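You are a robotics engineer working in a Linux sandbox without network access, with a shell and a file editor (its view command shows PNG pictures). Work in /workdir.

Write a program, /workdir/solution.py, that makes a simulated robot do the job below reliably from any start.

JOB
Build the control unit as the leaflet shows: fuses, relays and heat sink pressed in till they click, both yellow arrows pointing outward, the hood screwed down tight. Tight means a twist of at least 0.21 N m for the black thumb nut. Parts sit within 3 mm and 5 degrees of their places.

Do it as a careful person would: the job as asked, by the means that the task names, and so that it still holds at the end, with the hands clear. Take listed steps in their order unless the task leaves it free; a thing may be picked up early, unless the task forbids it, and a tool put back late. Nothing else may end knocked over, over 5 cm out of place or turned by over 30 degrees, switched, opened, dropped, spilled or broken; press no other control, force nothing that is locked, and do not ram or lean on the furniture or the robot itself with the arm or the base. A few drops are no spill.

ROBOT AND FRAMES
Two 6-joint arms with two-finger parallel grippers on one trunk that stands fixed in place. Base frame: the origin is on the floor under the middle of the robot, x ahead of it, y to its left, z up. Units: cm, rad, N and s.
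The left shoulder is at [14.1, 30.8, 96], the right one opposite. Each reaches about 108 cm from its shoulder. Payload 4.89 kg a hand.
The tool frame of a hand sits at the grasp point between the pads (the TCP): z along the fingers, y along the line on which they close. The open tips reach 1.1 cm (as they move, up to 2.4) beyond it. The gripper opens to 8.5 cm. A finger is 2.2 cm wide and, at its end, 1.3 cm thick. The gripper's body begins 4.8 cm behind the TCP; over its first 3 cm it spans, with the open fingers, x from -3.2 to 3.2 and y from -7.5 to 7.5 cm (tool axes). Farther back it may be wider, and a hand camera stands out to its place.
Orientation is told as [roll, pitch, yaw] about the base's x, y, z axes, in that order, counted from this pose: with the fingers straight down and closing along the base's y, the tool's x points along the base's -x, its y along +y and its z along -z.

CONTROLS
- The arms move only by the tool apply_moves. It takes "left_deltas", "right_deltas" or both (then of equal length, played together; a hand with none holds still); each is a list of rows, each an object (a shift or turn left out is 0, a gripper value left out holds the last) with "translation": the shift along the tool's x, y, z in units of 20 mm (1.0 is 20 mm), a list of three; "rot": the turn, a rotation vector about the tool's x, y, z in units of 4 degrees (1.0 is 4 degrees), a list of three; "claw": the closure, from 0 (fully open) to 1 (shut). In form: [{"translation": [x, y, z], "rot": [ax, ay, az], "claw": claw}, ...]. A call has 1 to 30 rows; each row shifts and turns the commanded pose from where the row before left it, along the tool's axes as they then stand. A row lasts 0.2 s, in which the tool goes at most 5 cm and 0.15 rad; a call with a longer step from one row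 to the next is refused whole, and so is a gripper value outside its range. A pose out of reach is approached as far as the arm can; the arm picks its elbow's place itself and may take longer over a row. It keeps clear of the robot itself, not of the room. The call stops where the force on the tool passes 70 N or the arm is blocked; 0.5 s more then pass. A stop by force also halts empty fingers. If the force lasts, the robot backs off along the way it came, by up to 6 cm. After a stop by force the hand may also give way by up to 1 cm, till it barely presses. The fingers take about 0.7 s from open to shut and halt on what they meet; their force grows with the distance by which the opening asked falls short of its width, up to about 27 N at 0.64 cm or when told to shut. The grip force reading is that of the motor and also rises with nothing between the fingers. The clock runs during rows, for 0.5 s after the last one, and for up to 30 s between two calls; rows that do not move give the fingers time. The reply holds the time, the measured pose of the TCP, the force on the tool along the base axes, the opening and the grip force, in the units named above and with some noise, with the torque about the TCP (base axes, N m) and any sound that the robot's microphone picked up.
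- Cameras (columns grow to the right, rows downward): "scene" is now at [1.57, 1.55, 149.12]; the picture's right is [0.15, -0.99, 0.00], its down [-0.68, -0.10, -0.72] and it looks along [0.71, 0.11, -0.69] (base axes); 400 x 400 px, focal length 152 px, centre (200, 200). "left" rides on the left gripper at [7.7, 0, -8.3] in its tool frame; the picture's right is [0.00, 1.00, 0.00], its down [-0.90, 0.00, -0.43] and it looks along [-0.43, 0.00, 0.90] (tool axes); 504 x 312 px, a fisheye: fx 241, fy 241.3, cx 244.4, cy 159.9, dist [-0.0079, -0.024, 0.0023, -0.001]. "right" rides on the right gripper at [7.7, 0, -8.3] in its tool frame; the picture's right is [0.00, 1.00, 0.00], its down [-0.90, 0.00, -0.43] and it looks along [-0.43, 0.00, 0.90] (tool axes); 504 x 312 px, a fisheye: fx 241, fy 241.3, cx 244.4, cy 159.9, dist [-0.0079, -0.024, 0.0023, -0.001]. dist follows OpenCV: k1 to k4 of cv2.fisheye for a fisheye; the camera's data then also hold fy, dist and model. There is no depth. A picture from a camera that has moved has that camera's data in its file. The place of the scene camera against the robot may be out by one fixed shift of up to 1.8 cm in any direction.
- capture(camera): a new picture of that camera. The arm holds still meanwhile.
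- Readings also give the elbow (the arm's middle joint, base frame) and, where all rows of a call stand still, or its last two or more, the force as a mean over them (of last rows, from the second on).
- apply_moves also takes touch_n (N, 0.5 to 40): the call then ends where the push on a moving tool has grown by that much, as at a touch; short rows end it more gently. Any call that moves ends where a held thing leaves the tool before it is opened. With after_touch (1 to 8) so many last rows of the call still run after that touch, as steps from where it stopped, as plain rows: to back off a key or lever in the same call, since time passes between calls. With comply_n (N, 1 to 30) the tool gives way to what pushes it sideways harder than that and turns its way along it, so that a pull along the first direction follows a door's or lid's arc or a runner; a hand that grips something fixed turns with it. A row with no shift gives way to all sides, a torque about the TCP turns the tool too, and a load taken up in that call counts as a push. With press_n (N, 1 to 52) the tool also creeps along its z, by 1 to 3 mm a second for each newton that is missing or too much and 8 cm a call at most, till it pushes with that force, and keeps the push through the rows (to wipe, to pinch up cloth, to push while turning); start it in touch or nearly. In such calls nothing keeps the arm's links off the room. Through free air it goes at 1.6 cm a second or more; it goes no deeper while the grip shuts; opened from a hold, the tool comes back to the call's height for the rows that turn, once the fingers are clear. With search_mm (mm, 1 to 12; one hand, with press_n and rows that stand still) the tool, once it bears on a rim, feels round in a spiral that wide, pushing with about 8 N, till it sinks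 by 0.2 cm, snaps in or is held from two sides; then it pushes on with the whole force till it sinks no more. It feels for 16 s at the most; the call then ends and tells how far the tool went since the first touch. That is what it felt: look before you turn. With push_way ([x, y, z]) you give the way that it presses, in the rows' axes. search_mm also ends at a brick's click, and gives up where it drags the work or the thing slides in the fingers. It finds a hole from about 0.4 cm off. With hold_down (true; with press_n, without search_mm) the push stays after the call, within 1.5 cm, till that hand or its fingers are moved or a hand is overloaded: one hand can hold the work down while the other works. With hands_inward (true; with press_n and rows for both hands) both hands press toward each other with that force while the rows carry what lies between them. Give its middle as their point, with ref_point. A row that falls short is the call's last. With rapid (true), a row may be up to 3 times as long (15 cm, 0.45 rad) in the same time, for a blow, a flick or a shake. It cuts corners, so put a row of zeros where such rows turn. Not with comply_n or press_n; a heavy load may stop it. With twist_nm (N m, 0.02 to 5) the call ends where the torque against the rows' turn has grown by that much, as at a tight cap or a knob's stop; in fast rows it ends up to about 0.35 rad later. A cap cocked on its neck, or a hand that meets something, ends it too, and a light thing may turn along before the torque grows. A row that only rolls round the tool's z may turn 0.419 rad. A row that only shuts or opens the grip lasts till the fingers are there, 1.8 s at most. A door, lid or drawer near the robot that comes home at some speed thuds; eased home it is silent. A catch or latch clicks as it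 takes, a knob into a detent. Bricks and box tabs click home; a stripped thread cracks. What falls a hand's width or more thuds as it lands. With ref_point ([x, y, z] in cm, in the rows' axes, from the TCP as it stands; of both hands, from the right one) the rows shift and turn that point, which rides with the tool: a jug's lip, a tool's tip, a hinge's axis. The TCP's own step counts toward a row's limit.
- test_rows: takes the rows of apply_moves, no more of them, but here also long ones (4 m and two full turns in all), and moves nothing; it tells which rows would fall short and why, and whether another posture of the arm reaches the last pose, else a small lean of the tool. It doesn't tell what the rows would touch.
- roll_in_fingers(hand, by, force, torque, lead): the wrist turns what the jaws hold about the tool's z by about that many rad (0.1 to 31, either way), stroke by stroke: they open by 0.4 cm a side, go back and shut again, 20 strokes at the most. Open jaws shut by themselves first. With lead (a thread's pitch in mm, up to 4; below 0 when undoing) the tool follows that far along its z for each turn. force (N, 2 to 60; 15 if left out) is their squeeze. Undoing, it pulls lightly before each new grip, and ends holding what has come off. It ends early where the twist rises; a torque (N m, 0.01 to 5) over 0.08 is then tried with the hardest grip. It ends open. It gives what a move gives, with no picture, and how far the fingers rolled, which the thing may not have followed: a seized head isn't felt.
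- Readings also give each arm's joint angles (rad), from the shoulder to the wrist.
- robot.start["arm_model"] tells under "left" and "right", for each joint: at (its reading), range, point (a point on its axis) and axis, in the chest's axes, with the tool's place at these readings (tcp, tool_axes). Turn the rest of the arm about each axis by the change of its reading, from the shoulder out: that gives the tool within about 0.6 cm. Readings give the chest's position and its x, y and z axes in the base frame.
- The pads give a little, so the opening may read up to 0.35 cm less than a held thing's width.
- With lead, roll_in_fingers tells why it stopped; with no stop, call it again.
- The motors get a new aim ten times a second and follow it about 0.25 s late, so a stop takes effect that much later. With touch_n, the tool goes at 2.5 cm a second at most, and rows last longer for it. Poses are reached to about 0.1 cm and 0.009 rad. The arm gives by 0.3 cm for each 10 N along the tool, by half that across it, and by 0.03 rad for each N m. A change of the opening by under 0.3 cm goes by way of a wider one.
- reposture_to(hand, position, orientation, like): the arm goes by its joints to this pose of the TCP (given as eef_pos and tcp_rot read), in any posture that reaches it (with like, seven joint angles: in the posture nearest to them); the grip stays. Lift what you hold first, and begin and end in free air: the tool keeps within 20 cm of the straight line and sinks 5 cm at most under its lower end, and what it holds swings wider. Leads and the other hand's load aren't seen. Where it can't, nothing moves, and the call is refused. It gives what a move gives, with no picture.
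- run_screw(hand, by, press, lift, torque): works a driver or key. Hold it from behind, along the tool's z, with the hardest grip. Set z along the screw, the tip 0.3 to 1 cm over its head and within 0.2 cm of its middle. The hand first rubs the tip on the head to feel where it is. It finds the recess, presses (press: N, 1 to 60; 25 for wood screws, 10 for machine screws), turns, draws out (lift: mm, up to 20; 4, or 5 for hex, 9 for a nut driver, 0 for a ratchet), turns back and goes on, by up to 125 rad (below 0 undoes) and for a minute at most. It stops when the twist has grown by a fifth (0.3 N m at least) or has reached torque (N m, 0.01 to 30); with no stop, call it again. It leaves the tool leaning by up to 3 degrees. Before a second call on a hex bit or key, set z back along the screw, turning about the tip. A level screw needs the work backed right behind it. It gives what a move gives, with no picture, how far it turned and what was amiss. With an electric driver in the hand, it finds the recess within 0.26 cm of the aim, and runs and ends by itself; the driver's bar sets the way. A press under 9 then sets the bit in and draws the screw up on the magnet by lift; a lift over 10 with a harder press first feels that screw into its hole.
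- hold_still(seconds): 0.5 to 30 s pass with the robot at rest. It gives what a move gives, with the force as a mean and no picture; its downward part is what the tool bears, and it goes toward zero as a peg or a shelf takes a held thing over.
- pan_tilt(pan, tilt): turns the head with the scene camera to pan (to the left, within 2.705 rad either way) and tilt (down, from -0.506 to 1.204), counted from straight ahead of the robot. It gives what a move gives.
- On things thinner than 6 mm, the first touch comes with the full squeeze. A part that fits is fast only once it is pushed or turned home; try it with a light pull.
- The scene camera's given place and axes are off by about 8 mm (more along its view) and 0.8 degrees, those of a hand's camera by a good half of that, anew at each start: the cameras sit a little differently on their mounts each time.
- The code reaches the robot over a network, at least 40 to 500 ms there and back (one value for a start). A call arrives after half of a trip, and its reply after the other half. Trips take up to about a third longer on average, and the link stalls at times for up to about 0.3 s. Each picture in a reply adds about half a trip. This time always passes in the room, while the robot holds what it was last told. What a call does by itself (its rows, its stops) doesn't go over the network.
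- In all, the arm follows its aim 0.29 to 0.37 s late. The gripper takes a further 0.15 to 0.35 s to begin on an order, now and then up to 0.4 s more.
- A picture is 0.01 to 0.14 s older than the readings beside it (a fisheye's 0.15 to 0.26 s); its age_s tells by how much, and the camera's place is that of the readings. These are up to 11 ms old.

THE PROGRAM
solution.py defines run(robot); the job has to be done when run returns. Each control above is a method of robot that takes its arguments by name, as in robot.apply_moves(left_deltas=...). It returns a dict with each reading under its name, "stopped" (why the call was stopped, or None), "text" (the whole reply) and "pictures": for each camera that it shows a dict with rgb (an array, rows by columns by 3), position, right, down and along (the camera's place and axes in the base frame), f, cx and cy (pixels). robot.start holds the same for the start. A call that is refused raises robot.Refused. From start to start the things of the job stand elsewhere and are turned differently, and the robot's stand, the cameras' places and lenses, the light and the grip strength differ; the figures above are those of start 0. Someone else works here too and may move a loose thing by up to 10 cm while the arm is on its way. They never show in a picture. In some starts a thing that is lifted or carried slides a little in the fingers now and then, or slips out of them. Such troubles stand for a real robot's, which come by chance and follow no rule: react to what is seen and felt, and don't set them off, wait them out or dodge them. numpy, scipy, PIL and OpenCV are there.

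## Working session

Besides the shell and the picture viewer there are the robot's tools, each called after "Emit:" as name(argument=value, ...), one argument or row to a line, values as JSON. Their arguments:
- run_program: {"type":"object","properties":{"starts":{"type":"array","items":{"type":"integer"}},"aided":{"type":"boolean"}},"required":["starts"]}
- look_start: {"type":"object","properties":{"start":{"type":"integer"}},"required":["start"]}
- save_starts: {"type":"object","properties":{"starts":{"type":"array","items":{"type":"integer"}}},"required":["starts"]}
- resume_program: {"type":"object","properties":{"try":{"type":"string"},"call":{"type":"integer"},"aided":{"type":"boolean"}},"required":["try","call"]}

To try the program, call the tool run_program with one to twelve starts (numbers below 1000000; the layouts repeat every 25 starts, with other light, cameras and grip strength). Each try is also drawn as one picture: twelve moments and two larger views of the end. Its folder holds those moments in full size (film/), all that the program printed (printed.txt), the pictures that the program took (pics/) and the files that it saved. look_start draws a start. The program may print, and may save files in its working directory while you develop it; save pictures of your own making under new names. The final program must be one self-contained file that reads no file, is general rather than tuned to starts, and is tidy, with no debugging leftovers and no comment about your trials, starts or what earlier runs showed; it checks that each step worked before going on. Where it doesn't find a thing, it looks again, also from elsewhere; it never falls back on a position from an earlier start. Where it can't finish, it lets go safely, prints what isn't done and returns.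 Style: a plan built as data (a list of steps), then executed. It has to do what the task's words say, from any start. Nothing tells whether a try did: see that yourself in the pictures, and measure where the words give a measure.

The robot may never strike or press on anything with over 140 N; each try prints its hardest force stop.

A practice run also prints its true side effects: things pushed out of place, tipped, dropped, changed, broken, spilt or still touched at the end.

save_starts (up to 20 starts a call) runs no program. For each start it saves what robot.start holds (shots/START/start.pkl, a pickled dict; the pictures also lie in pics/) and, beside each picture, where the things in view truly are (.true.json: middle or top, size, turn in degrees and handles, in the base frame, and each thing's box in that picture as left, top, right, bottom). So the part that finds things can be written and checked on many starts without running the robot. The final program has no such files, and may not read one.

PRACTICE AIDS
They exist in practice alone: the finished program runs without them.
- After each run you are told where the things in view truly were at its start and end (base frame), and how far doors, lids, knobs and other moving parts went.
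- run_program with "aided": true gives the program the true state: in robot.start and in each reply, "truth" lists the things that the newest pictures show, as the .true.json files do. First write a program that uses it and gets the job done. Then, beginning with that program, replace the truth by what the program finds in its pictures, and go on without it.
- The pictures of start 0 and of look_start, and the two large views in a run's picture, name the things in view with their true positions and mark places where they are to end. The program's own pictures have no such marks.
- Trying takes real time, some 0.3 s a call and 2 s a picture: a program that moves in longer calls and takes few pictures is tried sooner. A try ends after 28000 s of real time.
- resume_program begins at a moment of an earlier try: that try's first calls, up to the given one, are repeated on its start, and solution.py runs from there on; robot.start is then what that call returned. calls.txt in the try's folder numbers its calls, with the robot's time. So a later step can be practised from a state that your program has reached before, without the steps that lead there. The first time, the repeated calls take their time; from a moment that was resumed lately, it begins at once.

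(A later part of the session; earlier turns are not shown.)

```bash
cd /workdir; cat src/g_plan.py src/h_pilot.py src/i_scout.py
```

```text
# ---------------------------------------------------------------- the plan

# A kind of part, the thing that takes it, its pose there, and how it is made fast.
Step = collections.namedtuple("Step", "kind host seat finish")

PLAN = [
    *[Step("spacer", "chassis", flat(*place, PLATE_TOP), "set") for place in STUDS],
    Step("board", "chassis", flat(0, 0, PLATE_TOP + SPACER_HEIGHT), "set"),
    *[Step("fuse", "board", flat(*place, 1.11), "click") for place in FUSE_CLIPS],
    Step("sink", "board", flat(*SINK_SOCKET, BOARD_TOP), "click"),
    *[Step("relay", "board", flat(*place, BOARD_TOP), "click") for place in RELAY_SOCKETS],
    Step("inlet", "chassis", flat(*INLET_POCKET, PLATE_TOP), "set"),
    Step("fan", "chassis", flat(*FAN_POCKET, PLATE_TOP, np.pi), "set"),
    Step("hood", "chassis", flat(0, 0, PLATE_TOP), "set"),
    *[Step("nut", "hood", flat(*place, HOOD_TOP), "screw") for place in PILLARS],
]
STOCK = collections.Counter(["chassis", "rest"] + [step.kind for step in PLAN])

# The forces tried in turn to bring a part to its seat, how near it must come unless it clicks,
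# and the size of the sideways steps that are tried if it sticks at the entry.
Finish = collections.namedtuple("Finish", "pushes home probe")

FINISHES = {
    "set": Finish((7, 9), 0.3, 0.15),
    "click": Finish((9, 14, 19, 24), -np.inf, 0.15),
    "screw": Finish((6, 8), THREAD + 0.2, 0.22),
}
PROBES = [(0, 0), (1, 0), (-1, 0), (0, 0.8), (0, -0.8), (1.3, 0.8), (-1.3, -0.8), (1.3, -0.8), (-1.3, 0.8), (2.2, 0), (-2.2, 0)]
GENTLE = 14                  # N; a part that is not yet guided is pushed no harder
THUMB_PUSHES = (20, 30)

# Where the fingertips go in the part's frame, its widths along y and x (None: not to be gripped so),
# how far above its seat it is clear of what guides it in, and from which height down it is surely guided.
Handling = collections.namedtuple("Handling", "tips widths entry guided")

HANDLING = {
    "spacer": Handling((0, 0, 0.2), (1.18, None), 2.17, 0.9),
    "board": Handling((-0.6, 0, 0.9), (2.8, None), 0.97, 0.4),
    "fuse": Handling((0, 0, -0.35), (1.0, None), 0.6, 0.25),
    "sink": Handling((0, 0, 1.0), (2.2, 3.0), 0.46, 0.25),
    "relay": Handling((0, 0, 1.1), (2.1, 2.8), 0.57, 0.3),
    "inlet": Handling((0, 0, 1.5), (5.0, 2.0), 0.93, 0.45),
    "fan": Handling((0, 0, 3.0), (5.0, 1.5), 1.09, 0.55),
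    "hood": Handling((0, 0, 6.9), (1.14, None), 1.65, 0.6),
    "nut": Handling((0, 0, 0.55), (2.76, None), 1.41, THREAD + 0.33),
}

# The tool's pose in the part's frame, the width between the pads and how far the fingers lean along the pads.
# A grasp that serves to set a toppled part up also has that part's next lie, and the frame that goes with it.
Grasp = collections.namedtuple("Grasp", "tool width lean next_lie next_frame", defaults=(0, None, None))

LEANS = (0, 0.2, -0.2, 0.35, -0.35, 0.5, -0.5, 0.65, -0.65, 0.78, -0.78)


def handling(kind, lie):
    if lie == UPRIGHT:
        return HANDLING[kind]
    length, width, height = shape_of(kind, lie).extent
    return Handling((0, 0, max(0.15, height - 2.2)), (2 * width, None if lie.tip % QUARTER else 2 * length), None, None)


def headroom(thing):
    """How far the hand must rise from its grasp for the fingertips to pass over the thing."""
    return thing.shape.extent[2] - handling(thing.kind, thing.lie).tips[2] + 0.8


def symmetries(period):
    return np.arange(0, 2 * np.pi - 0.01, period or np.pi / 12)


def drawback(grasp):
    if grasp.next_lie:
        return abs(abs(grasp.lean) - 1)
    return 3 * slant(grasp.tool) - abs(grasp.lean) + 0.1 * grasp.width


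def tool_at(tips, yaw, lean, width):
    """The tool's pose with leaning fingers, the pads' lowest corners staying at the height of tips."""
    corner = np.copysign(1.1, lean)
    return frame(tips, hand_axes(yaw)) @ nudge((corner - 1.3 * lean, 0, 0, 0, -lean, 0)) @ frame((-corner, 0, -fingertip(width)))


@functools.lru_cache(None)
def grasps(kind, lie, cramped):
    """The ways to grip a part, the plainest first. In cramped places the pads may also hold it by their edges."""
    tips, widths = handling(kind, lie)[:2]
    turns = (0, np.pi) if period_of(kind, lie) else symmetries(0)
    rolls = {"fuse": (0, 0.2, -0.2), "hood": (0, 0.2, -0.2, 0.4, -0.4, 0.6, -0.6)}.get(kind, (0,))
    leans = LEANS[3:7] if kind == "fuse" and not cramped else LEANS
    shifts = [(aside, 0, -up) for up in (0, 0.2) for aside in (0, 0.8, -0.8)] if cramped else [(0, 0, 0)]
    bar = frame((0, 0, HANDLE_HEIGHT if kind == "hood" else 0))
    found = [Grasp(bar @ nudge((0, 0, 0, roll, 0, 0)) @ inv(bar) @ tool_at(put(frame(tips, hand_axes(yaw)), shift), yaw, lean, width), width, lean)
             for side, width in zip((0, QUARTER), widths) if width
             for shift, yaw, roll, lean in itertools.product(shifts, np.add(turns, side), rolls, leans)]
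    return sorted(found, key=drawback)


@functools.lru_cache(None)
def rightings(kind, lie):
    """The grasps, from the side of a toppled part's top, that allow to tip it back by up to a quarter turn."""
    tips, (width, _) = handling(kind, lie)[:2]
    next_lie = Lie(lie.spin, lie.tip - QUARTER) if lie.tip > QUARTER else UPRIGHT
    found = []
    for angle, (yaw, share) in itertools.product(symmetries(period_of(kind, lie)), ((0, -0.67), (0, -0.58), (np.pi, 0.5))):
        lean, spin = share * (lie.tip - next_lie.tip), flat(0, 0, 0, angle)
        found.append(Grasp(spin @ tool_at(tips, yaw, lean, width), width, lean, next_lie, spin @ tipped(kind, lie) @ inv(tipped(kind, next_lie))))
    return sorted(found, key=drawback)


# ---------------------------------------------------------------- getting about

HIGH = 112.0        # the TCP's height for moves before the bench is known
MARGIN = 1.8        # kept from all things while travelling


def viewpoint(target, distance, yaw, lean=(0, 0)):
    """The tool pose whose camera looks at target from this far."""
    camera = frame(rotation=hand_axes(yaw, lean)) @ CAMERA_MOUNT
    return frame(target - camera[:3, 2] * distance - camera[:3, 3], hand_axes(yaw, lean))


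class Pilot:
    """Takes one hand at a time over the bench, clear of all that is known to be there."""

    def __init__(self, robot):
        self.robot = robot
        self.arms = [Arm(robot, side) for side in ("left", "right")]
        self.scene = None
        self.busy = None          # the arm that is over the bench

    def gap(self, arm, T):
        balls = arm.balls(T, arm.opening, arm.load is not None)
        return min(self.scene.clearance(balls), (balls[:, 2] - balls[:, 3]).min() - self.scene.level)

    def usable(self, arm, T):
        return arm.spare_reach(T) > 0.7 and self.gap(arm, T) > MARGIN

    def passable(self, arm, start, goal, margin):
        return all(arm.spare_reach(T) > 0.1 and self.gap(arm, T) > margin for T in arm.between(start, goal, 1.5, 0.15))

    def clear_height(self, arm, T):
        """The least height, from that of T up, at which the hand is clear of everything."""
        heights = np.arange(T[2, 3], HIGH + 10, 0.75)
        return next((z for z in heights if self.gap(arm, arm.drawn_in(at_height(T, z))) > MARGIN), HIGH + 10)

    def route(self, arm, goal, step):
        """A clear way to goal, or None. A load is kept low."""
        start = arm.pose
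        first, last = (min(1.0, self.gap(arm, T) - 0.15) for T in (start, goal))
        ends = [at_height(T, min(start[2, 3], goal[2, 3])) if arm.load else T for T in (start, goal)]
        if self.passable(arm, start, goal, MARGIN) and (not arm.load or abs(start[2, 3] - goal[2, 3]) < 2):
            return [goal]
        for pull in (0, 8, 18, 30):
            corners = [ends[0]] + [arm.drawn_in(T, pull) for T in ends if pull] + [ends[1]]
            line = [ends[0]] + [T for leg in zip(corners, corners[1:]) for T in arm.between(*leg, step)]
            heights = [self.clear_height(arm, T) for T in line]
            heights[0], heights[-1] = max(heights[0], start[2, 3]), max(heights[-1], goal[2, 3])
            way = [arm.drawn_in(at_height(T, z)) for T, z in zip(line, maximum_filter1d(heights, 3))] + [goal]
            if all(self.passable(arm, *leg) for leg in zip([start] + way, way, [first] + [0.7] * (len(line) - 1) + [last])):
                return way
        return None

    def travel(self, arm, goal, opening=None):
        if self.busy not in (None, arm):
            self.park(self.busy)
        self.busy = arm
        if opening:
            arm.grip(opening)
        step = 1.6 if arm.load else 3.0
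        way = self.route(arm, goal, step)
        if way is None:
            raise Trouble("there is no clear way for the %s hand" % arm.side)
        induce(self, arm, way, step)  #D
        arm.go(*way, step=1.2 * step, rest=3)

    def park(self, arm):
        """Takes the hand aside, as far as the wall allows."""
        places = np.array([(40, 56, 108), (42, 36, 108)]) * (1, np.sign(arm.shoulder[1]), 1)
        self.busy = arm
        self.travel(arm, frame(places[int(self.scene.before_wall(places[0]) < 20)], hand_axes(0)))
        self.busy = None

    def view_from(self, arm, poses):
        """A picture from the first of these tool poses that the hand can take, or None."""
        for T in itertools.islice((T for T in map(arm.drawn_in, poses) if self.usable(arm, T)), 2):
            try:
                self.travel(arm, T)
                if arm.opening < FULL_OPENING - 0.5:
                    arm.grip(FULL_OPENING)
                return arm.look()
            except Trouble as trouble:  #D
                log("view", trouble); brag("NOVIEW(%s)" % str(trouble)[:30])  #D
            except Trouble:  #F
                continue  #F
        return None

    def look_at(self, target, distance, swing=0.0, arms=None):
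        """A picture of this place from about this far, or None where no hand gets there."""
        def poses(arm):
            return [viewpoint(target, distance + more, arm.outward(target) + swing + aside)
                    for more in (0, 3, 6, 10) for aside in (0, 0.7, -0.7, 1.4, -1.4)]

        def shortfall(arm):
            return max(arm.stretch(poses(arm)[0]) - arm.span, 0)

        hands = [arm for arm in arms or self.arms if arm.calibrated and shortfall(arm) < 14]
        views = (self.view_from(arm, poses(arm)) for arm in sorted(hands, key=lambda arm: shortfall(arm) - 4 * (arm is self.busy)))
        return next(filter(None, views), None)


# ---------------------------------------------------------------- finding things

# From where the chassis is seen for the calibration: the hand's turn, its lean (outward, leftward) and the distance.
CALIBRATION = [(0, (0, 0), 42), (0, (0.1, 0.5), 25), (0, (0.1, -0.5), 25), (-1.5, (0, 0), 25),
               (0, (0.4, 0), 28), (1.5, (0, 0), 25), (2.6, (0, 0), 25)]
TIME_LIMIT = 3600        # s; after this no more parts are sought


def viewing_distance(kind):
    return 17 + 1.5 * SHAPES[kind].extent[:2].max()


class Scout(Pilot):
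    """Finds the bench and the things on it."""

    @property
    def fitter(self):
        """The arm that is nearest to the chassis."""
        return self.arms[0]

    @property
    def clock(self):
        return max(arm.reply["clock"] for arm in self.arms)

    def face_bench(self):
        picture, (pan, tilt) = self.robot.start["pictures"]["scene"], self.robot.start["head pan, tilt"]
        for swing in (0, 0.4, -0.4, 0.9, -0.9):
            if swing:
                self.robot.pan_tilt(pan=pan + swing, tilt=tilt)
                picture = self.robot.capture(camera="scene")["pictures"]["scene"]
            bench = find_bench(picture)
            if bench is not None:
                return Scene(*bench)
        raise Trouble("the bench is not in sight")

    def overview(self, inward, swing):
        """Pictures from high above, in a row along the bench."""
        scene, views = self.scene, []
        for along in np.array([-0.3, -0.1, 0.1, 0.3]) * scene.size[0]:
            place = put(scene.bench, (along, inward - scene.size[1] / 2, HIGH - scene.bench[2, 3]))
            T = frame(place, hand_axes(heading(scene.bench) + np.pi / 2 + swing))
            views.append(self.view_from(min(self.arms, key=lambda arm: arm.stretch(T) - 8 * (arm is self.busy)), [T]))
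        return list(filter(None, views))

    def find_chassis(self):
        """Measures the bench and finds the large things on it."""
        scene = self.scene
        tag("survey")  #D
        for inward, swing in ((15, 0.0), (22, 0.5), (8, -0.5)):
            views = self.overview(inward, swing)
            if views:
                scene.measure_bench(views)
                if not scene.all("leaflet"):
                    scene.find_leaflet(views)
                scene.notice(views)
            if scene.all("chassis") and scene.all("leaflet"):
                break
        if not scene.all("chassis"):
            raise Trouble("the chassis is not in sight")
        return scene.all("chassis")[0]

    def survey(self):
        """Finds the bench and the chassis, calibrates the cameras and takes stock of the parts."""
        self.scene = self.face_bench()
        for arm in self.arms:
            arm.go(at_height(arm.pose, HIGH), rest=0)
        self.park(self.arms[1])
        self.busy = self.arms[0]
        chassis = self.find_chassis()
        chassis.fitted = True
        self.arms.sort(key=lambda arm: arm.stretch(frame(chassis.place, DOWN)))
        if not any(self.calibrate(self.fitter, chassis) for _ in range(2)):
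            raise Trouble("the pictures of the chassis do not agree")
        self.calibrate(self.arms[1], chassis)
        audit(self, "calibrated")  #D
        self.search(STOCK, chassis.place, 25)
        audit(self, "survey")  #D

    def calibrate(self, arm, chassis):
        """Finds how the camera sits on its mount, from pictures of the chassis taken all round it; tells whether they agree."""
        scene, outward, start = self.scene, arm.outward(chassis.place), chassis.pose
        tag("calibrate")  #D
        views = [self.view_from(arm, [viewpoint(chassis.place, distance + more, outward + swing, turn((0, 0, outward))[:2, :2] @ lean)
                                      for more in (0, 4, 8)]) for swing, lean, distance in CALIBRATION]
        views, others = list(filter(None, views)), scene.near(chassis, 30)
        if len(views) < 3:
            return False
        spread = [0.6] * 3 + [0.01] * 3 + ([1.5, 1.5, 0.5, 0.05] if arm is self.fitter else [0.3, 0.3, 0, 0.01])
        x = solve(chassis.shape, views, lambda x, view: (start @ flat(*x[6:]), view.given @ nudge(x[:6])),
                  spread, others, (12, 10, 8, 6, 4, 3, 2, 1.5))
        arm.lens, pose = nudge(x[:6]), start @ flat(*x[6:])
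        arm.calibrated = match(chassis.shape, pose, views, others) > 0.35
        log("calibration", arm.side, x, match(chassis.shape, pose, views, others), len(views))  #D
        if arm.calibrated:
            if arm is self.fitter:
                scene.set_level(pose[2, 3])
                chassis.pose = pose
            scene.notice(views)
        return arm.calibrated

    def sweep(self, spots, centre, distance, swing=0.0):
        """Yields close pictures, outward from centre, till all these spots have been shown."""
        target = centre
        while len(spots):
            spot = spots[(np.linalg.norm(spots - centre, axis=1) + 0.7 * np.linalg.norm(spots - target, axis=1)).argmin()]
            apart = np.linalg.norm(spots - spot, axis=1)
            target = spots[apart < 11].mean(0)
            tag("search")  #D
            view = self.look_at(target, distance, swing)
            spots = spots[apart > 6]
            if view:
                yield view
                spots = spots[~self.scene.shown(spots, view, distance + 4)]

    def search(self, kinds, *sweep):
        """Looks over the free parts of the mat till all things of these kinds are known."""
        scene = self.scene
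        views = self.sweep(scene.spots(["leaflet", *SIGNS]), *sweep)
        while any(scene.lacks(kind) for kind in kinds) and (view := next(views, None)):
            scene.notice([view])

    def look_round(self, place, distance, swing=0.0):
        """Pictures of a place from three sides, without the edges of the known things."""
        views = []
        for aside in (0, 1.5, -1.5):
            views += filter(None, [self.look_at(place, distance, swing + aside, [view.arm for view in views[:1]])])
        return [self.scene.wipe_known(view) for view in views]

    def examine(self, kind, views, places, examined):
        """Takes a closer look at the best guesses that these pictures give for these places; gives the part, or None."""
        strays = self.scene.strays(kind, views, places)
        log("strays", len(places), ["%.2f %s" % (t.evidence, t.place.round(1)) for t in strays[:4]])  #D
        fresh = (stray for stray in strays if all(np.linalg.norm(stray.place - place) > 1.5 for place in examined))
        for stray in itertools.islice(fresh, 2):
            examined.append(stray.place)
            tag("examine " + kind)  #D
            close = self.look_round(stray.place, viewing_distance(kind))
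            thing = self.scene.identify(kind, close, stray.place) if len(close) > 1 else None
            brag("EXAM(%s)" % ("%.2f/%.1f/%.2f" % (thing.evidence, thing.lie.tip, slant(thing.pose)) if thing else ""))  #D
            if thing:
                self.scene.things.append(thing)
                return thing
        return None

    def search_around(self, kind, centre, reach, swing):
        """Seeks a small part that may lie anyhow, on the mat or on a large thing, around this place."""
        tag("around " + kind)  #D
        scene, centre = self.scene, np.array([*centre[:2], self.scene.deck(centre)])
        views = self.look_round(centre, viewing_distance(kind) + reach / 2, swing)
        examined, blots = [], [place for view in views for place in scene.blots(kind, view)]
        return self.examine(kind, views, blots, examined) or self.examine(kind, views, scene.ledges(centre, reach), examined)

    def search_mat(self, kind, centre, swing):
        """Seeks a small part that may lie anyhow all over the bare mat."""
        scene, examined = self.scene, []
        brag("SWEEP")  #D
        for view in map(scene.wipe_known, self.sweep(scene.spots(["leaflet", *LARGE]), centre, 25, swing)):
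            if thing := self.examine(kind, [view], scene.blots(kind, view), examined):
                return thing
        return None

    def searches(self, kind, near):
        """The ways to seek a thing of this kind, the most promising first."""
        lost, chassis = self.scene.last_seen.get(kind, near), self.scene.all("chassis")[0]
        standing = [functools.partial(self.search, [kind], lost, viewing_distance(kind) + 4, swing) for swing in (0, 1.3, -1.3)]
        fallen = [lambda: self.search_around(kind, lost, 9, 0), lambda: self.search_mat(kind, lost, 0),
                  lambda: self.search_around(kind, chassis.place, 12, 0.7), lambda: self.search_mat(kind, lost, 1.3)]
        if kind in LARGE:
            return standing
        return fallen + standing[:1] if kind in self.scene.last_seen else standing[:2] + fallen[1:]

    def find(self, kind, near):
        """A loose thing of this kind that a close look has just confirmed: a lost one, else the one nearest to this place."""
        scene, searches = self.scene, self.searches(kind, near)
        for number in range(16):
            if self.clock > TIME_LIMIT:
                break
            if searches and (not scene.loose(kind) or number == 0 and scene.lacks(kind) and kind in scene.last_seen):
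                if stray := searches.pop(0)():
                    return stray
            elif scene.loose(kind):
                thing = min(scene.surest(kind), key=lambda thing: np.linalg.norm(thing.place - near))
                tag("hover " + kind)  #D
                scene.notice(list(filter(None, [self.look_at(thing.place, viewing_distance(kind))])))
                audit(self, "hover")  #D
                if thing in scene.things:
                    return thing
        raise Missing("no %s is in sight" % kind)
```

```bash
cd /workdir; cat src/j_builder.py; cat dev.py build.py t10.py exp.txt
```

```text
# ---------------------------------------------------------------- building

ATTEMPTS = 8
SWINGS = (0, 0.5, -0.5, 1.1, -1.1, 1.8, -1.8, 2.6, -2.6)        # turns that a part may be given when it is put down


class Builder(Scout):
    """Carries out the steps of the plan."""

    def seat_of(self, step):
        return self.scene.all(step.host)[0].pose @ step.seat

    def above_seat(self, arm, step):
        return arm.load_pose[2, 3] - self.seat_of(step)[2, 3]

    # ------------------------------------------------------------ choosing a grasp

    def comfort(self, arm, thing, pose, grasp, slack):
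        """How well the hand, open by slack, fits round the thing at this pose; below zero where it does not."""
        T = pose @ grasp.tool
        if min(arm.spare_reach(T), arm.spare_reach(raised(T, 4))) < 0.5:
            return -10
        balls = arm.balls(T, grasp.width + slack)
        own = (thing.shape.distance(put(inv(pose), balls[:, :3])) - balls[:, 3]).min()
        large = balls[balls[:, 3] > 1]
        gap = min(self.scene.clearance(balls, [thing]), (large[:, 2] - large[:, 3]).min() - self.scene.level - 1, 10 * own + 0.5)
        return gap + 0.1 if gap < -0.1 else min(gap + 0.1, 0.9) + 0.03 * (np.pi - abs(arm.roll(T)))

    def best_turn(self, arm, thing, step, grasp):
        """Of the turns in which the thing fits its seat, the best for the hand: (comfort, turn)."""
        seat = self.seat_of(step)
        return max((self.comfort(arm, thing, seat @ flat(0, 0, 0, angle), grasp, 0.4), angle) for angle in symmetries(thing.period))

    def best_grasp(self, arm, thing, options, slack, step=None):
        """The best of these grasps for the arm, or None. Given a step, it must also serve to fit the thing."""
        best, placing = (-np.inf, None), None
        for grasp in options:
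            if 2 - drawback(grasp) < best[0]:
                break
            picking = self.comfort(arm, thing, thing.pose, grasp, slack)
            if picking > 0:
                if placing is None or thing.period:
                    placing = self.best_turn(arm, thing, step, grasp)[0] if step else 1
                if placing > 0 and picking + placing - drawback(grasp) > best[0]:
                    best = picking + placing - drawback(grasp), grasp
        return best[1]

    def onward_grasp(self, arm, thing, step, slack):
        """A grasp with which the arm can fit the thing, or set it up if it is toppled; or None."""
        if thing.lie != UPRIGHT:
            return self.best_grasp(arm, thing, rightings(thing.kind, thing.lie), slack)
        options = [grasp for grasp in grasps(thing.kind, UPRIGHT, False) if thing.kind in ("hood", "fuse") or not grasp.lean]
        return self.best_grasp(arm, thing, options, slack, step)

    def choose(self, thing, step):
        """The arm, the grasp and the slack with which to pick the thing up, and whether it can then be fitted at once."""
        hands = [arm for arm in self.arms if arm.calibrated]
        if slant(thing.pose) < 0.1:
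            for arm in hands if thing.kind == "hood" or thing.lie != UPRIGHT else hands[:1]:
                if grasp := self.onward_grasp(arm, thing, step, 1.2):
                    return arm, grasp, 1.2, thing.lie == UPRIGHT
        for (cramped, slack), arm in itertools.product(((False, 1.2), (True, 1.2), (True, 0.5)), hands):
            if grasp := self.best_grasp(arm, thing, grasps(thing.kind, thing.lie, cramped), slack):
                return arm, grasp, slack, False
        self.scene.forget(thing)
        raise Trouble("the %s is out of reach" % thing.kind)

    # ------------------------------------------------------------ picking up and putting down

    def take(self, step):
        """Picks up a part for this step. One that cannot go straight to its seat is first set up within easy reach."""
        near = self.seat_of(step)[:3, 3]
        for _ in range(6):
            thing = self.find(step.kind, near)
            arm, grasp, slack, ready = self.choose(thing, step)
            steady = thing.lie == UPRIGHT and slant(thing.pose) < 0.1
            self.pick(arm, thing, grasp, slack)
            if ready:
                return arm
            if grasp.next_lie:
                brag("RIGHT%.2f" % grasp.lean)  #D
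                arm.hold = arm.hold @ grasp.next_frame
                thing = arm.load = Thing(thing.kind, arm.load_pose, grasp.next_lie)
            self.put_down(arm, step)
            near = thing.place
            if not steady:
                self.scene.forget(thing)
        raise Trouble("the %s cannot be gripped so that it goes in" % step.kind)

    def pick(self, arm, thing, grasp, slack):
        scene = self.scene
        log('grasp', arm.side, grasp.width, slant(grasp.tool), slack, arm.roll(thing.pose @ grasp.tool))  #D
        self.travel(arm, raised(thing.pose @ grasp.tool, headroom(thing)), grasp.width + 1.3 * slack)
        scene.forget(thing)
        tag("close " + thing.kind)  #D
        pose, quality = scene.track(thing, [arm.look()], 0.4, 0.05)
        log("close look", quality, pose_error(thing.pose, pose), versus(thing.kind, pose))  #D
        if quality < 0.75 * SIGNS[thing.kind].match:
            raise Trouble("the %s is not where it was" % thing.kind)
        thing.pose, goal = pose, pose @ grasp.tool
        arm.correct(arm.pose, at_height(goal, arm.pose[2, 3]))
        if arm.move(at_height(arm.pose, goal[2, 3]), step=0.5, touch_n=5):
            brag("touch%.2f" % (arm.pose[2, 3] - goal[2, 3]))  #D
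            if arm.pose[2, 3] > goal[2, 3] + 0.25:
                raise Trouble("the fingers met something above the %s" % thing.kind)
            arm.go(raised(arm.pose, 0.12))
        arm.grip(0)
        log("gripped", arm.opening, arm.force, pose_error(arm.pose, goal))  #D
        if abs(arm.opening + 0.15 - grasp.width) > 0.35:
            raise Trouble("the fingers did not close on the %s" % thing.kind)
        along_pads = put(inv(goal), arm.pose[:3, 3]) * (1, 0, 1)
        arm.load, arm.hold, arm.width = thing, inv(grasp.tool @ frame(along_pads)), grasp.width
        arm.go(raised(arm.pose, MARGIN + 0.3), step=1.0)
        tag("held " + thing.kind)  #D
        self.check_hold(arm, arm.look())

    def check_hold(self, arm, view):
        """Notices where the load has slid down in the fingers."""
        thing = arm.load
        if not arm.holding:
            raise Trouble("the %s has slipped out" % thing.kind)
        thing.pose = arm.load_pose
        keep(hold=arm.hold, kind=thing.kind, lens=arm.lens)  #D
        drops = np.arange(-0.6, 1.31, 0.05)
        qualities = np.array([match(thing.shape, raised(thing.pose, -drop), [view]) for drop in drops])
        drop, gain = drops[qualities.argmax()], qualities.max() - qualities[np.abs(drops) < 0.16].max()
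        log("hold", arm.opening, qualities.max(), drop, gain, versus(thing.kind, thing.pose, view.tool))  #D
        if gain > 0.12:
            brag("SLID%.2f" % drop)  #D
            thing.pose = raised(thing.pose, -drop)
            arm.hold = inv(arm.pose) @ thing.pose

    def free_spot(self, arm, step):
        """The nearest pose on the mat where arm can leave its load, if possible so that the fitting hand can take it on."""
        thing, scene, grasp = arm.load, self.scene, Grasp(inv(arm.hold), arm.width)
        (x, y, _), yaw = arm.load_pose[:3, 3], heading(arm.load_pose)
        tips = handling(thing.kind, thing.lie).tips
        shifts = [(0, 0)] + [reach * unit(angle) for reach in range(2, 50, 2) for angle in np.linspace(0, 2 * np.pi, 6 + 2 * reach)[1:]]
        spots = sorted((np.hypot(*shift) + 8 * abs(swing), *shift, swing) for shift in shifts for swing in SWINGS)
        for handy, (_, dx, dy, swing) in itertools.product((True, False), spots):
            pose = flat(x + dx, y + dy, scene.level - thing.shape.bottom, yaw + swing)
            if handy and self.fitter.stretch(frame(put(pose, tips) + (0, 0, 10), DOWN)) > self.fitter.span - 1.5:
                continue
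            balls = np.c_[put(pose, thing.shape.balls[:, :3]), thing.shape.balls[:, 3]]
            if (scene.inside_bench(balls[:, :3]).min() > 4 and scene.clearance(balls) > 2.5 and self.comfort(arm, thing, pose, grasp, 2) > 0.6
                    and (not handy or self.onward_grasp(self.fitter, thing.at(pose), step, 3))):
                return pose
        raise Trouble("there is no room to put the %s down" % thing.kind)

    def put_down(self, arm, step):
        spot = self.free_spot(arm, step)
        log("spot", spot[:3, 3], heading(spot)); brag("down")  #D
        self.travel(arm, raised(spot, MARGIN + 0.3) @ inv(arm.hold))
        arm.move(raised(spot, -1.0) @ inv(arm.hold), step=0.3, touch_n=4)
        log("down", pose_error(arm.load_pose, spot))  #D
        self.release(arm, spot, 1.6)

    def release(self, arm, pose, slack):
        """Opens the fingers by slack and lifts them off the load, which now has this pose."""
        thing, arm.load = arm.load, None
        thing.pose = pose
        self.scene.things.append(thing)
        arm.grip(arm.width + slack)
        arm.go(raised(arm.pose, headroom(thing) + 0.7), step=1.0, rest=0)

    # ------------------------------------------------------------ fitting

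    def follow_unit(self, step, view):
        """Measures where the unit stands now, by the thing that takes this step's part or by the hood over it."""
        scene = self.scene
        host = ([hood for hood in scene.all("hood") if hood.fitted] + scene.all(step.host))[0]
        others = [thing for thing in scene.near(host) if thing.fitted]
        others += [arm.load for arm in self.arms if arm.load and arm.load.kind != "hood"]
        best, wanted = (host.pose, 0.0), 0.2 if step.kind == "hood" else 0.35
        for reach, swing in ((0.3, 0.01), (1.2, 0.12), (10, 0.3)):
            best = max(best, scene.track(host, [view], reach, swing, others), key=lambda result: result[1])
            log("host", reach, best[1], pose_error(host.pose, best[0]), versus(host.kind, best[0]))  #D
            if best[1] > wanted:
                scene.shift_unit(best[0] @ inv(host.pose))
                return
            brag("WIDE")  #D
        raise Trouble("the %s is not where it was" % host.kind)

    def align(self, arm, step, angle):
        """Brings the load straight over its seat, by pictures that show both."""
        for _ in range(4):
            view = arm.look()
            self.check_hold(arm, view)
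            self.follow_unit(step, view)
            goal = at_height(self.seat_of(step), arm.load_pose[2, 3]) @ flat(0, 0, 0, angle)
            log("align", pose_error(arm.load_pose, goal))  #D
            if np.linalg.norm(goal - arm.load_pose) > 2:
                raise Trouble("the unit has been moved")
            if not arm.correct(arm.load_pose, goal):
                break

    def push_home(self, arm, step):
        """Lowers the load and pushes it; tells whether it has entered its seat."""
        finish, guided, arm.sounds = FINISHES[step.finish], HANDLING[step.kind].guided, ""
        arm.move(raised(arm.pose, -self.above_seat(arm, step) - 0.4), step=0.2, touch_n=4)
        log("lowered", self.above_seat(arm, step), arm.force, brief(arm.reply))  #D
        brag("t%.2f" % self.above_seat(arm, step))  #D
        for force in finish.pushes:
            height = self.above_seat(arm, step)
            if arm.clicked or height < finish.home or (force > GENTLE and height > guided):
                break
            arm.press(force)
            log("pressed", force, self.above_seat(arm, step), arm.force, brief(arm.reply))  #D
            brag("p%.2f" % self.above_seat(arm, step))  #D
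        if step.finish == "click" and not arm.clicked:
            self.check_hold(arm, arm.look())
        return arm.clicked or self.above_seat(arm, step) < guided

    def insert(self, arm, step):
        """Brings the load into its seat, feeling about for it if need be; gives the pose that it has there."""
        thing, entry = arm.load, HANDLING[step.kind].entry
        angle = self.best_turn(arm, thing, step, Grasp(inv(arm.hold), arm.width))[1]
        tag("seat " + thing.kind)  #D
        goal = self.seat_of(step) @ flat(0, 0, 0, angle) @ inv(arm.hold)
        lift = next((lift for lift in entry + 0.7 + np.arange(12) if self.gap(arm, raised(goal, lift)) > 0.2), entry + 0.7)
        self.travel(arm, raised(goal, lift))
        self.align(arm, step, angle)
        if lift > entry + 1:
            arm.go(raised(arm.pose, entry + 0.7 - self.above_seat(arm, step)), step=0.5, touch_n=6, rest=3)
            self.align(arm, step, angle)
        height = arm.pose[2, 3]
        for offset in np.array(PROBES) * FINISHES[step.finish].probe:
            if offset.any():
                brag("probe")  #D
                arm.go(at_height(arm.pose, height), step=0.5, touch_n=10, rest=3)
                self.align(arm, step, angle)
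                arm.go(arm.pose @ frame((*offset, 0)), step=0.5, rest=3)
            if self.push_home(arm, step):
                return self.seat_of(step) @ flat(0, 0, 0, angle)
        raise Trouble("the %s does not go in" % thing.kind)

    def thumb(self, arm, thing):
        """Presses on a part in its socket with the shut fingers, till it clicks; on a fuse also toward each end."""
        arm.grip(0)
        axes = hand_axes(yaw_and_lean(arm.pose)[0])
        for along in (0, 0.8, -0.8) if thing.kind == "fuse" else (0,):
            if arm.clicked:
                break
            above = frame(put(thing.pose, (along, 0, thing.shape.extent[2] + fingertip(0) + 1)), axes)
            arm.go(above, step=1.0)
            arm.move(raised(above, -1.4), step=0.2, touch_n=4)
            for force in THUMB_PUSHES:
                if not arm.clicked:
                    arm.press(force)
                    log("thumb", along, force, arm.pose[2, 3] - above[2, 3] + 1, arm.force, brief(arm.reply)); brag("TH%.2f" % (arm.pose[2, 3] - above[2, 3] + 1))  #D
            arm.go(above, step=1.0)

    def screw_down(self, arm, step):
        """Turns the nut down its stud till the twist shows that it is tight. One that jams is taken off again."""
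        lowest = self.seat_of(step)[2, 3] + HANDLING[step.kind].tips[2] + fingertip(arm.width)
        rolled, whole = 0.0, 2 * np.pi * THREAD / PITCH
        while rolled < 1.8 * whole:
            angle, stop = arm.screw(10.4)
            rolled += angle
            log("rolled", rolled, arm.force, stop, brief(arm.reply))  #D
            if stop:
                break
            arm.go(at_height(arm.pose, lowest + THREAD * max(1 - rolled / whole, 0)))
        brag("r%.1f" % rolled)  #D
        tight = "twist" in (stop or "")
        if tight and rolled > 0.8 * whole:
            return
        while tight and rolled > -2 * np.pi:
            arm.screw(-10.4)
            rolled -= 10.4
        arm.grip(0)
        raise Trouble("the nut does not run down its stud")

    def fit(self, arm, step):
        """Fits the load. A click or the twist shows that it is home; where there is neither, a picture has to."""
< truncated lines 278-293 >
...ULL_OPENING)
        tag("done " + thing.kind)  #D
        for swing in (None, 1.2, -1.2):
            view = arm.look() if swing is None else self.look_at(thing.place, viewing_distance(thing.kind), swing, [arm])
            if view is None:
                continue
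            self.follow_unit(step, view)
            others = self.scene.near(thing)
            keep(pose=thing.pose, kind=thing.kind, lens=arm.lens)  #D
            pose = refine(thing.shape, thing.pose, [view], (0.05, 0.05, 0.4, 0.05, 0.05, 0.02), others)
            log("done", match(thing.shape, pose, [view], others), pose_error(thing.pose, pose), versus(thing.kind, thing.pose), arm.sounds)  #D
            if thing.kind in ARROWED and arrow_way(view, thing) < 0:
                break
            if match(thing.shape, pose, [view], others) > 0.6 * SIGNS[thing.kind].match and abs(pose[2, 3] - thing.place[2]) < 0.45:
                return
            brag("RELOOK")  #D
        self.scene.forget(thing)
        raise Trouble("the %s does not sit right" % thing.kind)

    # ------------------------------------------------------------ whole steps

    def free_hand(self, step):
        """After trouble: puts down what the busy hand still holds, and lifts it clear."""
        arm = self.busy
        if arm is None:
            return
        arm.play([{}, {}])
        if arm.holding:
            thing = arm.load
            if arm.move(raised(arm.pose, HANDLING[step.kind].entry + 1), step=0.5, touch_n=10):
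                self.release(arm, arm.load_pose, 0.4)
            else:
                self.put_down(arm, step)
            self.scene.forget(thing)
            return
        if arm.load:
            after_slip(self, arm, arm.load)  #D
            self.scene.last_seen[arm.load.kind], arm.load = arm.load_pose[:3, 3], None
        arm.grip(arm.opening + 1)
        arm.move(arm.drawn_in(raised(arm.pose, 6)), step=1.0, touch_n=10)

    def carry_out(self, step):
        """Does one step; after trouble it begins again, with a fresh look at the part."""
        for attempt in range(1, ATTEMPTS + 1):
            try:
                if attempt > 1:
                    self.free_hand(step)
                self.fit(self.take(step), step)
                return
            except (Trouble, self.robot.Refused) as trouble:
                log("TROUBLE", trouble); brag("TROUBLE(%s)" % str(trouble)[:40].replace("the ", ""))  #D
                if attempt == ATTEMPTS or isinstance(trouble, Missing):
                    raise

    def withdraw(self, step):
        """Leaves the bench with empty hands."""
        for _ in range(3):
            try:
                if step:
                    self.free_hand(step)
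                if self.busy:
                    self.park(self.busy)
            except (Trouble, self.robot.Refused) as trouble:
                print("While withdrawing: %s." % trouble)


def run(robot):
    builder, todo = Builder(robot), list(PLAN)
    try:
        builder.survey()
        while todo:
            if checkpoint(builder, len(PLAN) - len(todo)): todo.pop(0); continue  #D
            builder.carry_out(todo[0])
            todo.pop(0)
    except (Trouble, robot.Refused) as trouble:
        print("Stopped: %s." % trouble)
    builder.withdraw(todo[0] if todo else None)
    print("Not fitted: %s." % ", ".join(step.kind for step in todo) if todo else "The control unit is built.")


# ================= development logging (not part of the final program)
import pickle as _pk, time as _time, traceback as _tb, base64 as _b64, zlib as _zl
np.set_printoptions(precision=3, suppress=True, linewidth=220)
LOG = []; SEEN = {}; STATES = {}
FILL = False
STOP_AT = 99
WALL = 1900; T0 = _time.time(); EXPS = {}
ALLSPOTS = False
NAMES = {'board':'control board','spacer':'white spacer','fan':'cooling fan','inlet':'mains inlet','hood':'clear hood','fuse':'cartridge fuse','relay':'plug-in relay','sink':'heat sink','nut':'black thumb nut','rest':'fuse rest','chassis':'steel chassis','leaflet':'leaflet'}
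KIND = {v: k for k, v in NAMES.items()}
def truthing(t):
    k = KIND.get(t['name'])
    if not k: return None
    T = flat(*t['centre'][:2], t['centre'][2] if k == 'fuse' else t['foot_top_z'][0], np.radians(t['yaw']) + (np.pi if k == 'fan' else 0))
    if k == 'leaflet': T = T @ flat(0, -9.65, 0)
    u = Thing(k, T); u.tilt = t.get('tilt', 0); return u
def _fmt(a):
    if isinstance(a, (float, np.floating)): return '%.3f' % a
    return str(a)
def log(*a):
    t = ' '.join(map(_fmt, a)).replace("the force on the tool changed by as much as was asked; the commanded pose now lies on the row's line, as far along as the tool got", 'TOUCH')
    for side in ('left', 'right'): t = t.replace(side + '_wrist_torque', 'tq').replace(side + '_gripper_width', 'w').replace(side + '_finger_force', 'ff').replace(side + '_mean force', 'mf').replace(' (%s hand)' % side, '')
    LINES.append('[%d %.0fs %s] %s' % (SPY.n, SPY.last.get('clock', 0), SPY.tag, t))
LINES = []; BRAG = []; ONLY = None
def brag(t): BRAG.append(t)
def keep(**k): LOG[-1].setdefault('kept', {}).update(k)
def after_slip(builder, arm, lost):
    log('slipped', arm.load_pose[:3, 3]); FELL.append((lost.kind, arm.load_pose[:3, 3], builder))
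FELL = []
def fell_report():
    kind, place, builder = FELL[-1]
    c = [t for t in SPY.truth or [] if KIND.get(t['name']) == kind and np.linalg.norm(t['centre'][:2] - place[:2]) < 14 and not any(k.kind == kind and np.linalg.norm(k.place[:2] - t['centre'][:2]) < 1 for k in builder.scene.things)]
    if c:
        t = min(c, key=lambda t: np.linalg.norm(t['centre'] - place)); FELL.pop()
        local = put(inv(builder.scene.all('chassis')[0].pose), t['centre'])
        log('fell', t, place, local); brag('fell %s tilt %s' % (local.round(1), t.get('tilt')))
def fell(kind, place):
    c = [t for t in SPY.truth or [] if KIND.get(t['name']) == kind]
    if not c: return ''
    t = min(c, key=lambda t: np.linalg.norm(t['centre'] - place)); return 'TRUE %s yaw %s tilt %s' % (t['centre'], t['yaw'], t.get('tilt'))
DROPS = {}; DROPPED = collections.Counter(); RNG = None
def induce(builder, arm, way, step):
    global RNG
    if RNG is None: RNG = np.random.default_rng(int(abs(builder.scene.level) * 1e6) % 2 ** 31)
    number = max(STATES, default=-1)
    if not arm.load or not SPY.tag.startswith('seat') or DROPPED[number] or RNG.random() > DROPS.get(arm.load.kind, 0): return
    DROPPED[number] += 1
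    line = [T for leg in zip([arm.pose] + way, way) for T in arm.between(*leg, 1.2 * step)]
    if len(line) < 4: return
    k = int(RNG.integers(1, len(line) - 2)); arm.go(*line[:k], step=1.3 * step, rest=0)
    T = arm.pose; kind = arm.load.kind
    if kind not in ('hood', 'board'):
        for _ in range(5):
            U = frame(arm.load_pose[:3, 3] + (0, 0, 0.5), turn(np.r_[RNG.normal(0, 0.35, 2), 0])) @ frame(-arm.load_pose[:3, 3]) @ T
            if builder.gap(arm, U) > 0.8 and arm.spare_reach(U) > 0.5: arm.go(U, rest=2); break
    SPY._r.apply_moves(**{arm.side + '_deltas': [{'claw': float(np.clip(1 - (arm.width + 2) / 8.5, 0, 1))}, {}, {}]})
    arm.go(*line[k:k + 2], step=1.3 * step); arm.grip(0)
    raise Trouble('DROP %s' % kind)
def tag(t): SPY.tag = t
def brief(reply):
    plain = ('clock', 'eef_pos', 'tcp_rot', 'wrist_force', 'joint', 'elbow', 'chest', 'head pan', 'truth')
    other = 'right_' if SPY.side == 'left' else 'left_'
    return ' | '.join(l for l in reply['text'].split('\n') if not any(p in l.split(':')[0] for p in plain) and not l.startswith(other) and not l.startswith('stopped in row'))
def versus(kind, pose, tool=None):
    c = [u for u in map(truthing, SPY.truth or []) if u and u.kind == kind]
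    if not c: return ''
    u = min(c, key=lambda u: np.linalg.norm(u.place - pose[:3, 3]))
    return 'truth-est %s yaw %.1f tilt %s' % (((u.place - pose[:3, 3]) @ (np.eye(3) if tool is None else tool[:3, :3])).round(2), np.degrees(wrap(heading(u.pose) - heading(pose), u.period or 1e-9)), u.tilt)
def audit(builder, what):
    scene = builder.scene
    T = [u for u in map(truthing, SEEN.values()) if u and u.kind != 'leaflet']
    if what != 'calibrated': SEEN.clear()
    out = []; used = set()
    for u in T:
        c = [t for t in scene.things if t.kind == u.kind and np.linalg.norm(t.place[:2] - u.place[:2]) < 2.5]
        if c:
            t = min(c, key=lambda t: np.linalg.norm(t.place - u.place)); used.add(t); d = np.linalg.norm(t.place[:2] - u.place[:2]); a = np.degrees(wrap(heading(u.pose) - heading(t.pose), u.period or 1e-9))
            if what in ('survey', 'calibrated') or d > 0.6 or abs(a) > 6: out.append('%s %.1f/%.0f' % (u.kind, d, a))
        else:
            out.append('**MISSED %s %s' % (u.kind, u.place.round(1)))
            if what == 'survey': brag('missed-' + u.kind)
            if FILL and what == 'survey': scene.things.append(u)
    if T and what in ('survey', 'calibrated'): out += ['**EXTRA %s %s' % (t.kind, t.place.round(1)) for t in scene.things if t not in used and t.kind != 'leaflet']
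    counts = collections.Counter(t.kind for t in scene.things)
    if out or not T: log(what, '; '.join(out), dict(counts) if what != 'hover' or not T else '')
class Done(BaseException): pass
def checkpoint(builder, number):
    if ONLY and PLAN[number].kind not in ONLY: return True
    STATES[number] = dict(call=SPY.n, level=builder.scene.level, bench=builder.scene.bench, size=builder.scene.size, lens=[a.lens for a in sorted(builder.arms, key=lambda a: a.side)], things=[(t.kind, t.pose, t.fitted) for t in builder.scene.things])
    LINES.append('======== step %d %s cpu %.0f' % (number, PLAN[number].kind, _time.process_time())); brag('|' + PLAN[number].kind[:3])
    SEEN.clear()
    if number >= STOP_AT: raise Done()
class Spy:
    def __init__(s, robot):
        s._r = robot; s.start = robot.start; s.Refused = robot.Refused; s.last = robot.start; s.n = 0; s.pics = 0; s.tag = ''; s.calls = []; s.truth = None; s.side = 'left'
    def __getattr__(s, name):
        f = getattr(s._r, name)
        def call(**kw):
            if _time.time() - T0 > WALL: brag('WALL-LIMIT'); raise Done()
            r = f(**kw); s.n += 1
            if name == 'capture':
                s.pics += 1
                p = r['pictures'][kw['camera']]
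                LOG.append(dict(n=s.n, tag=s.tag, hand=kw['camera'], pic={k: v for k, v in p.items() if k != 'rgb'}, truth=r.get('truth'),
                                last={k: v for k, v in s.last.items() if k not in ('pictures', 'arm_model', 'truth')}))
                s.truth = r.get('truth')
                if FELL: fell_report()
                for t in s.truth or []: SEEN[(t['name'], round(t['centre'][0]), round(t['centre'][1]))] = t
            else:
                s.last = r; s.side = kw.get('hand') or ('left' if 'left_deltas' in kw else 'right')
                s.calls.append(dict(n=s.n, tag=s.tag, name=name, kw={k: (len(v) if 'deltas' in k else v) for k, v in kw.items()}, r={k: v for k, v in r.items() if k not in ('pictures', 'truth')}))
                extra = [k for k in r if 'sound' in k or 'heard' in k]
                if extra: log('SOUND', {k: r[k] for k in extra}); brag(str(r[extra[0]]))
            return r
        return call
def _key(s): return str([round(v, 1) for v in list(s['left_joint angles'][:2]) + list(s['right_joint angles'][:2]) + list(s['head pan, tilt'])] + [round(v) for v in list(s['left_eef_pos']) + list(s['right_eef_pos'])])
_run = run
def run(robot):
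    global SPY, STOP_AT, ONLY, DROPS, T0
    T0 = _time.time()
    e = EXPS.get(_key(robot.start))
    if e: STOP_AT, ONLY, DROPS = e.get('stop', 99), e.get('only'), e.get('drops', {}); brag(str(e))
    SPY = Spy(robot); t0 = _time.time(); c0 = _time.process_time()
    try:
        _run(SPY)
    except Done:
        pass
    except Exception:
        LINES.append(_tb.format_exc()); brag('CRASH ' + _tb.format_exc()[-300:])
    finally:
        _pk.dump(dict(log=LOG, calls=SPY.calls, states=STATES, start={k: v for k, v in SPY.start.items() if k not in ('pictures', 'truth')}), open('log.pkl', 'wb'))
        open('dev.txt', 'w').write('\n'.join(LINES) + '\n'); print(' '.join(BRAG))
        print('real %.0f s, cpu %.0f s, calls %d, pictures %d, clock %s' % (_time.time() - t0, _time.process_time() - c0, SPY.n, SPY.pics, SPY.last.get('clock')))
"""python build.py [final] [fill] [stop=N] [only=hood,nut] [extra=file]"""
import sys,glob,pickle,zlib,base64,re
o=dict((a.split('=')+[True])[:2] for a in sys.argv[1:])
s=''.join(open(f).read() for f in sorted(glob.glob('/workdir/src/*.py')))
if o.get('final'):
    s=''.join(l for l in s.splitlines(True) if not l.rstrip().endswith('#D'))
else:
    s=''.join(l for l in s.splitlines(True) if not l.rstrip().endswith('#F'))
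    if o.get('extra'): s+='\n'+open(o['extra']).read()
    d=open('/workdir/dev.py').read()
    if o.get('fill'): d=d.replace('FILL = False','FILL = True')
    if o.get('allspots'): d=d.replace('ALLSPOTS = False','ALLSPOTS = True')
    if o.get('stop'): d=d.replace('STOP_AT = 99','STOP_AT = '+o['stop'])
    if o.get('drops'): d=d.replace('DROPS = {}','DROPS = %r'%{k.split(':')[0]:float(k.split(':')[1]) for k in o['drops'].split(',')})
    if o.get('only'): d=d.replace('ONLY = None','ONLY = %r'%o['only'].split(','))
    if o.get('wall'): d=d.replace('WALL = 1900','WALL = '+o['wall'])
    if o.get('exp'):
        exec([l for l in d.split('\n') if l.startswith('def _key')][0]); E={}
        for n,e in eval(open(o['exp']).read()).items():
            fs=glob.glob('/workdir/runs/*_start%d/log.pkl'%n)
            st=pickle.load(open(fs[-1],'rb'))['start'] if fs else pickle.load(open('/workdir/shots/%d/start.pkl'%n,'rb'))
            assert _key(st) not in E,n
            E[_key(st)]=e; print(n,_key(st))
        d=d.replace('EXPS = {}','EXPS = %r'%E)
    s+=d
s=s.replace('  #F\n','\n')
compile(s,'solution.py','exec')
open('/workdir/solution.py','w').write(s); print(len(s.splitlines()),'lines')
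from tl import *
from t8 import scene_at
_c={}
def ctx(run,n):
    """scene as at call n (loose things that the truth no longer shows near their place are left out), views from n on"""
    if run not in _c: _c[run]=setup('022_start%d'%run if isinstance(run,int) else run)
    d,st,arms,sc=_c[run]; scene_at(d,sc,n)
    return sc,lambda k: mkview(min(d['log'],key=lambda l:abs(l['n']-k)),arms),d
def tr(v,kind,near):
    c=[t for t in v.log['truth'] or [] if KIND.get(t['name'])==kind]
    return min(c,key=lambda t:np.linalg.norm(np.array(t['centre'][:2])-near[:2])) if c else None
{
 103: dict(stop=7, drops=dict(spacer=1, fuse=1)), 104: dict(stop=7, drops=dict(spacer=1, fuse=1)),
 105: dict(only=['inlet','fan','hood','nut'], drops=dict(inlet=1, nut=1)), 106: dict(only=['inlet','fan','hood','nut'], drops=dict(fan=1, nut=1, hood=1)),
 108: dict(stop=10, drops=dict(fuse=1, sink=1, board=1)), 109: dict(stop=10, drops=dict(fuse=1, relay=1))}
```

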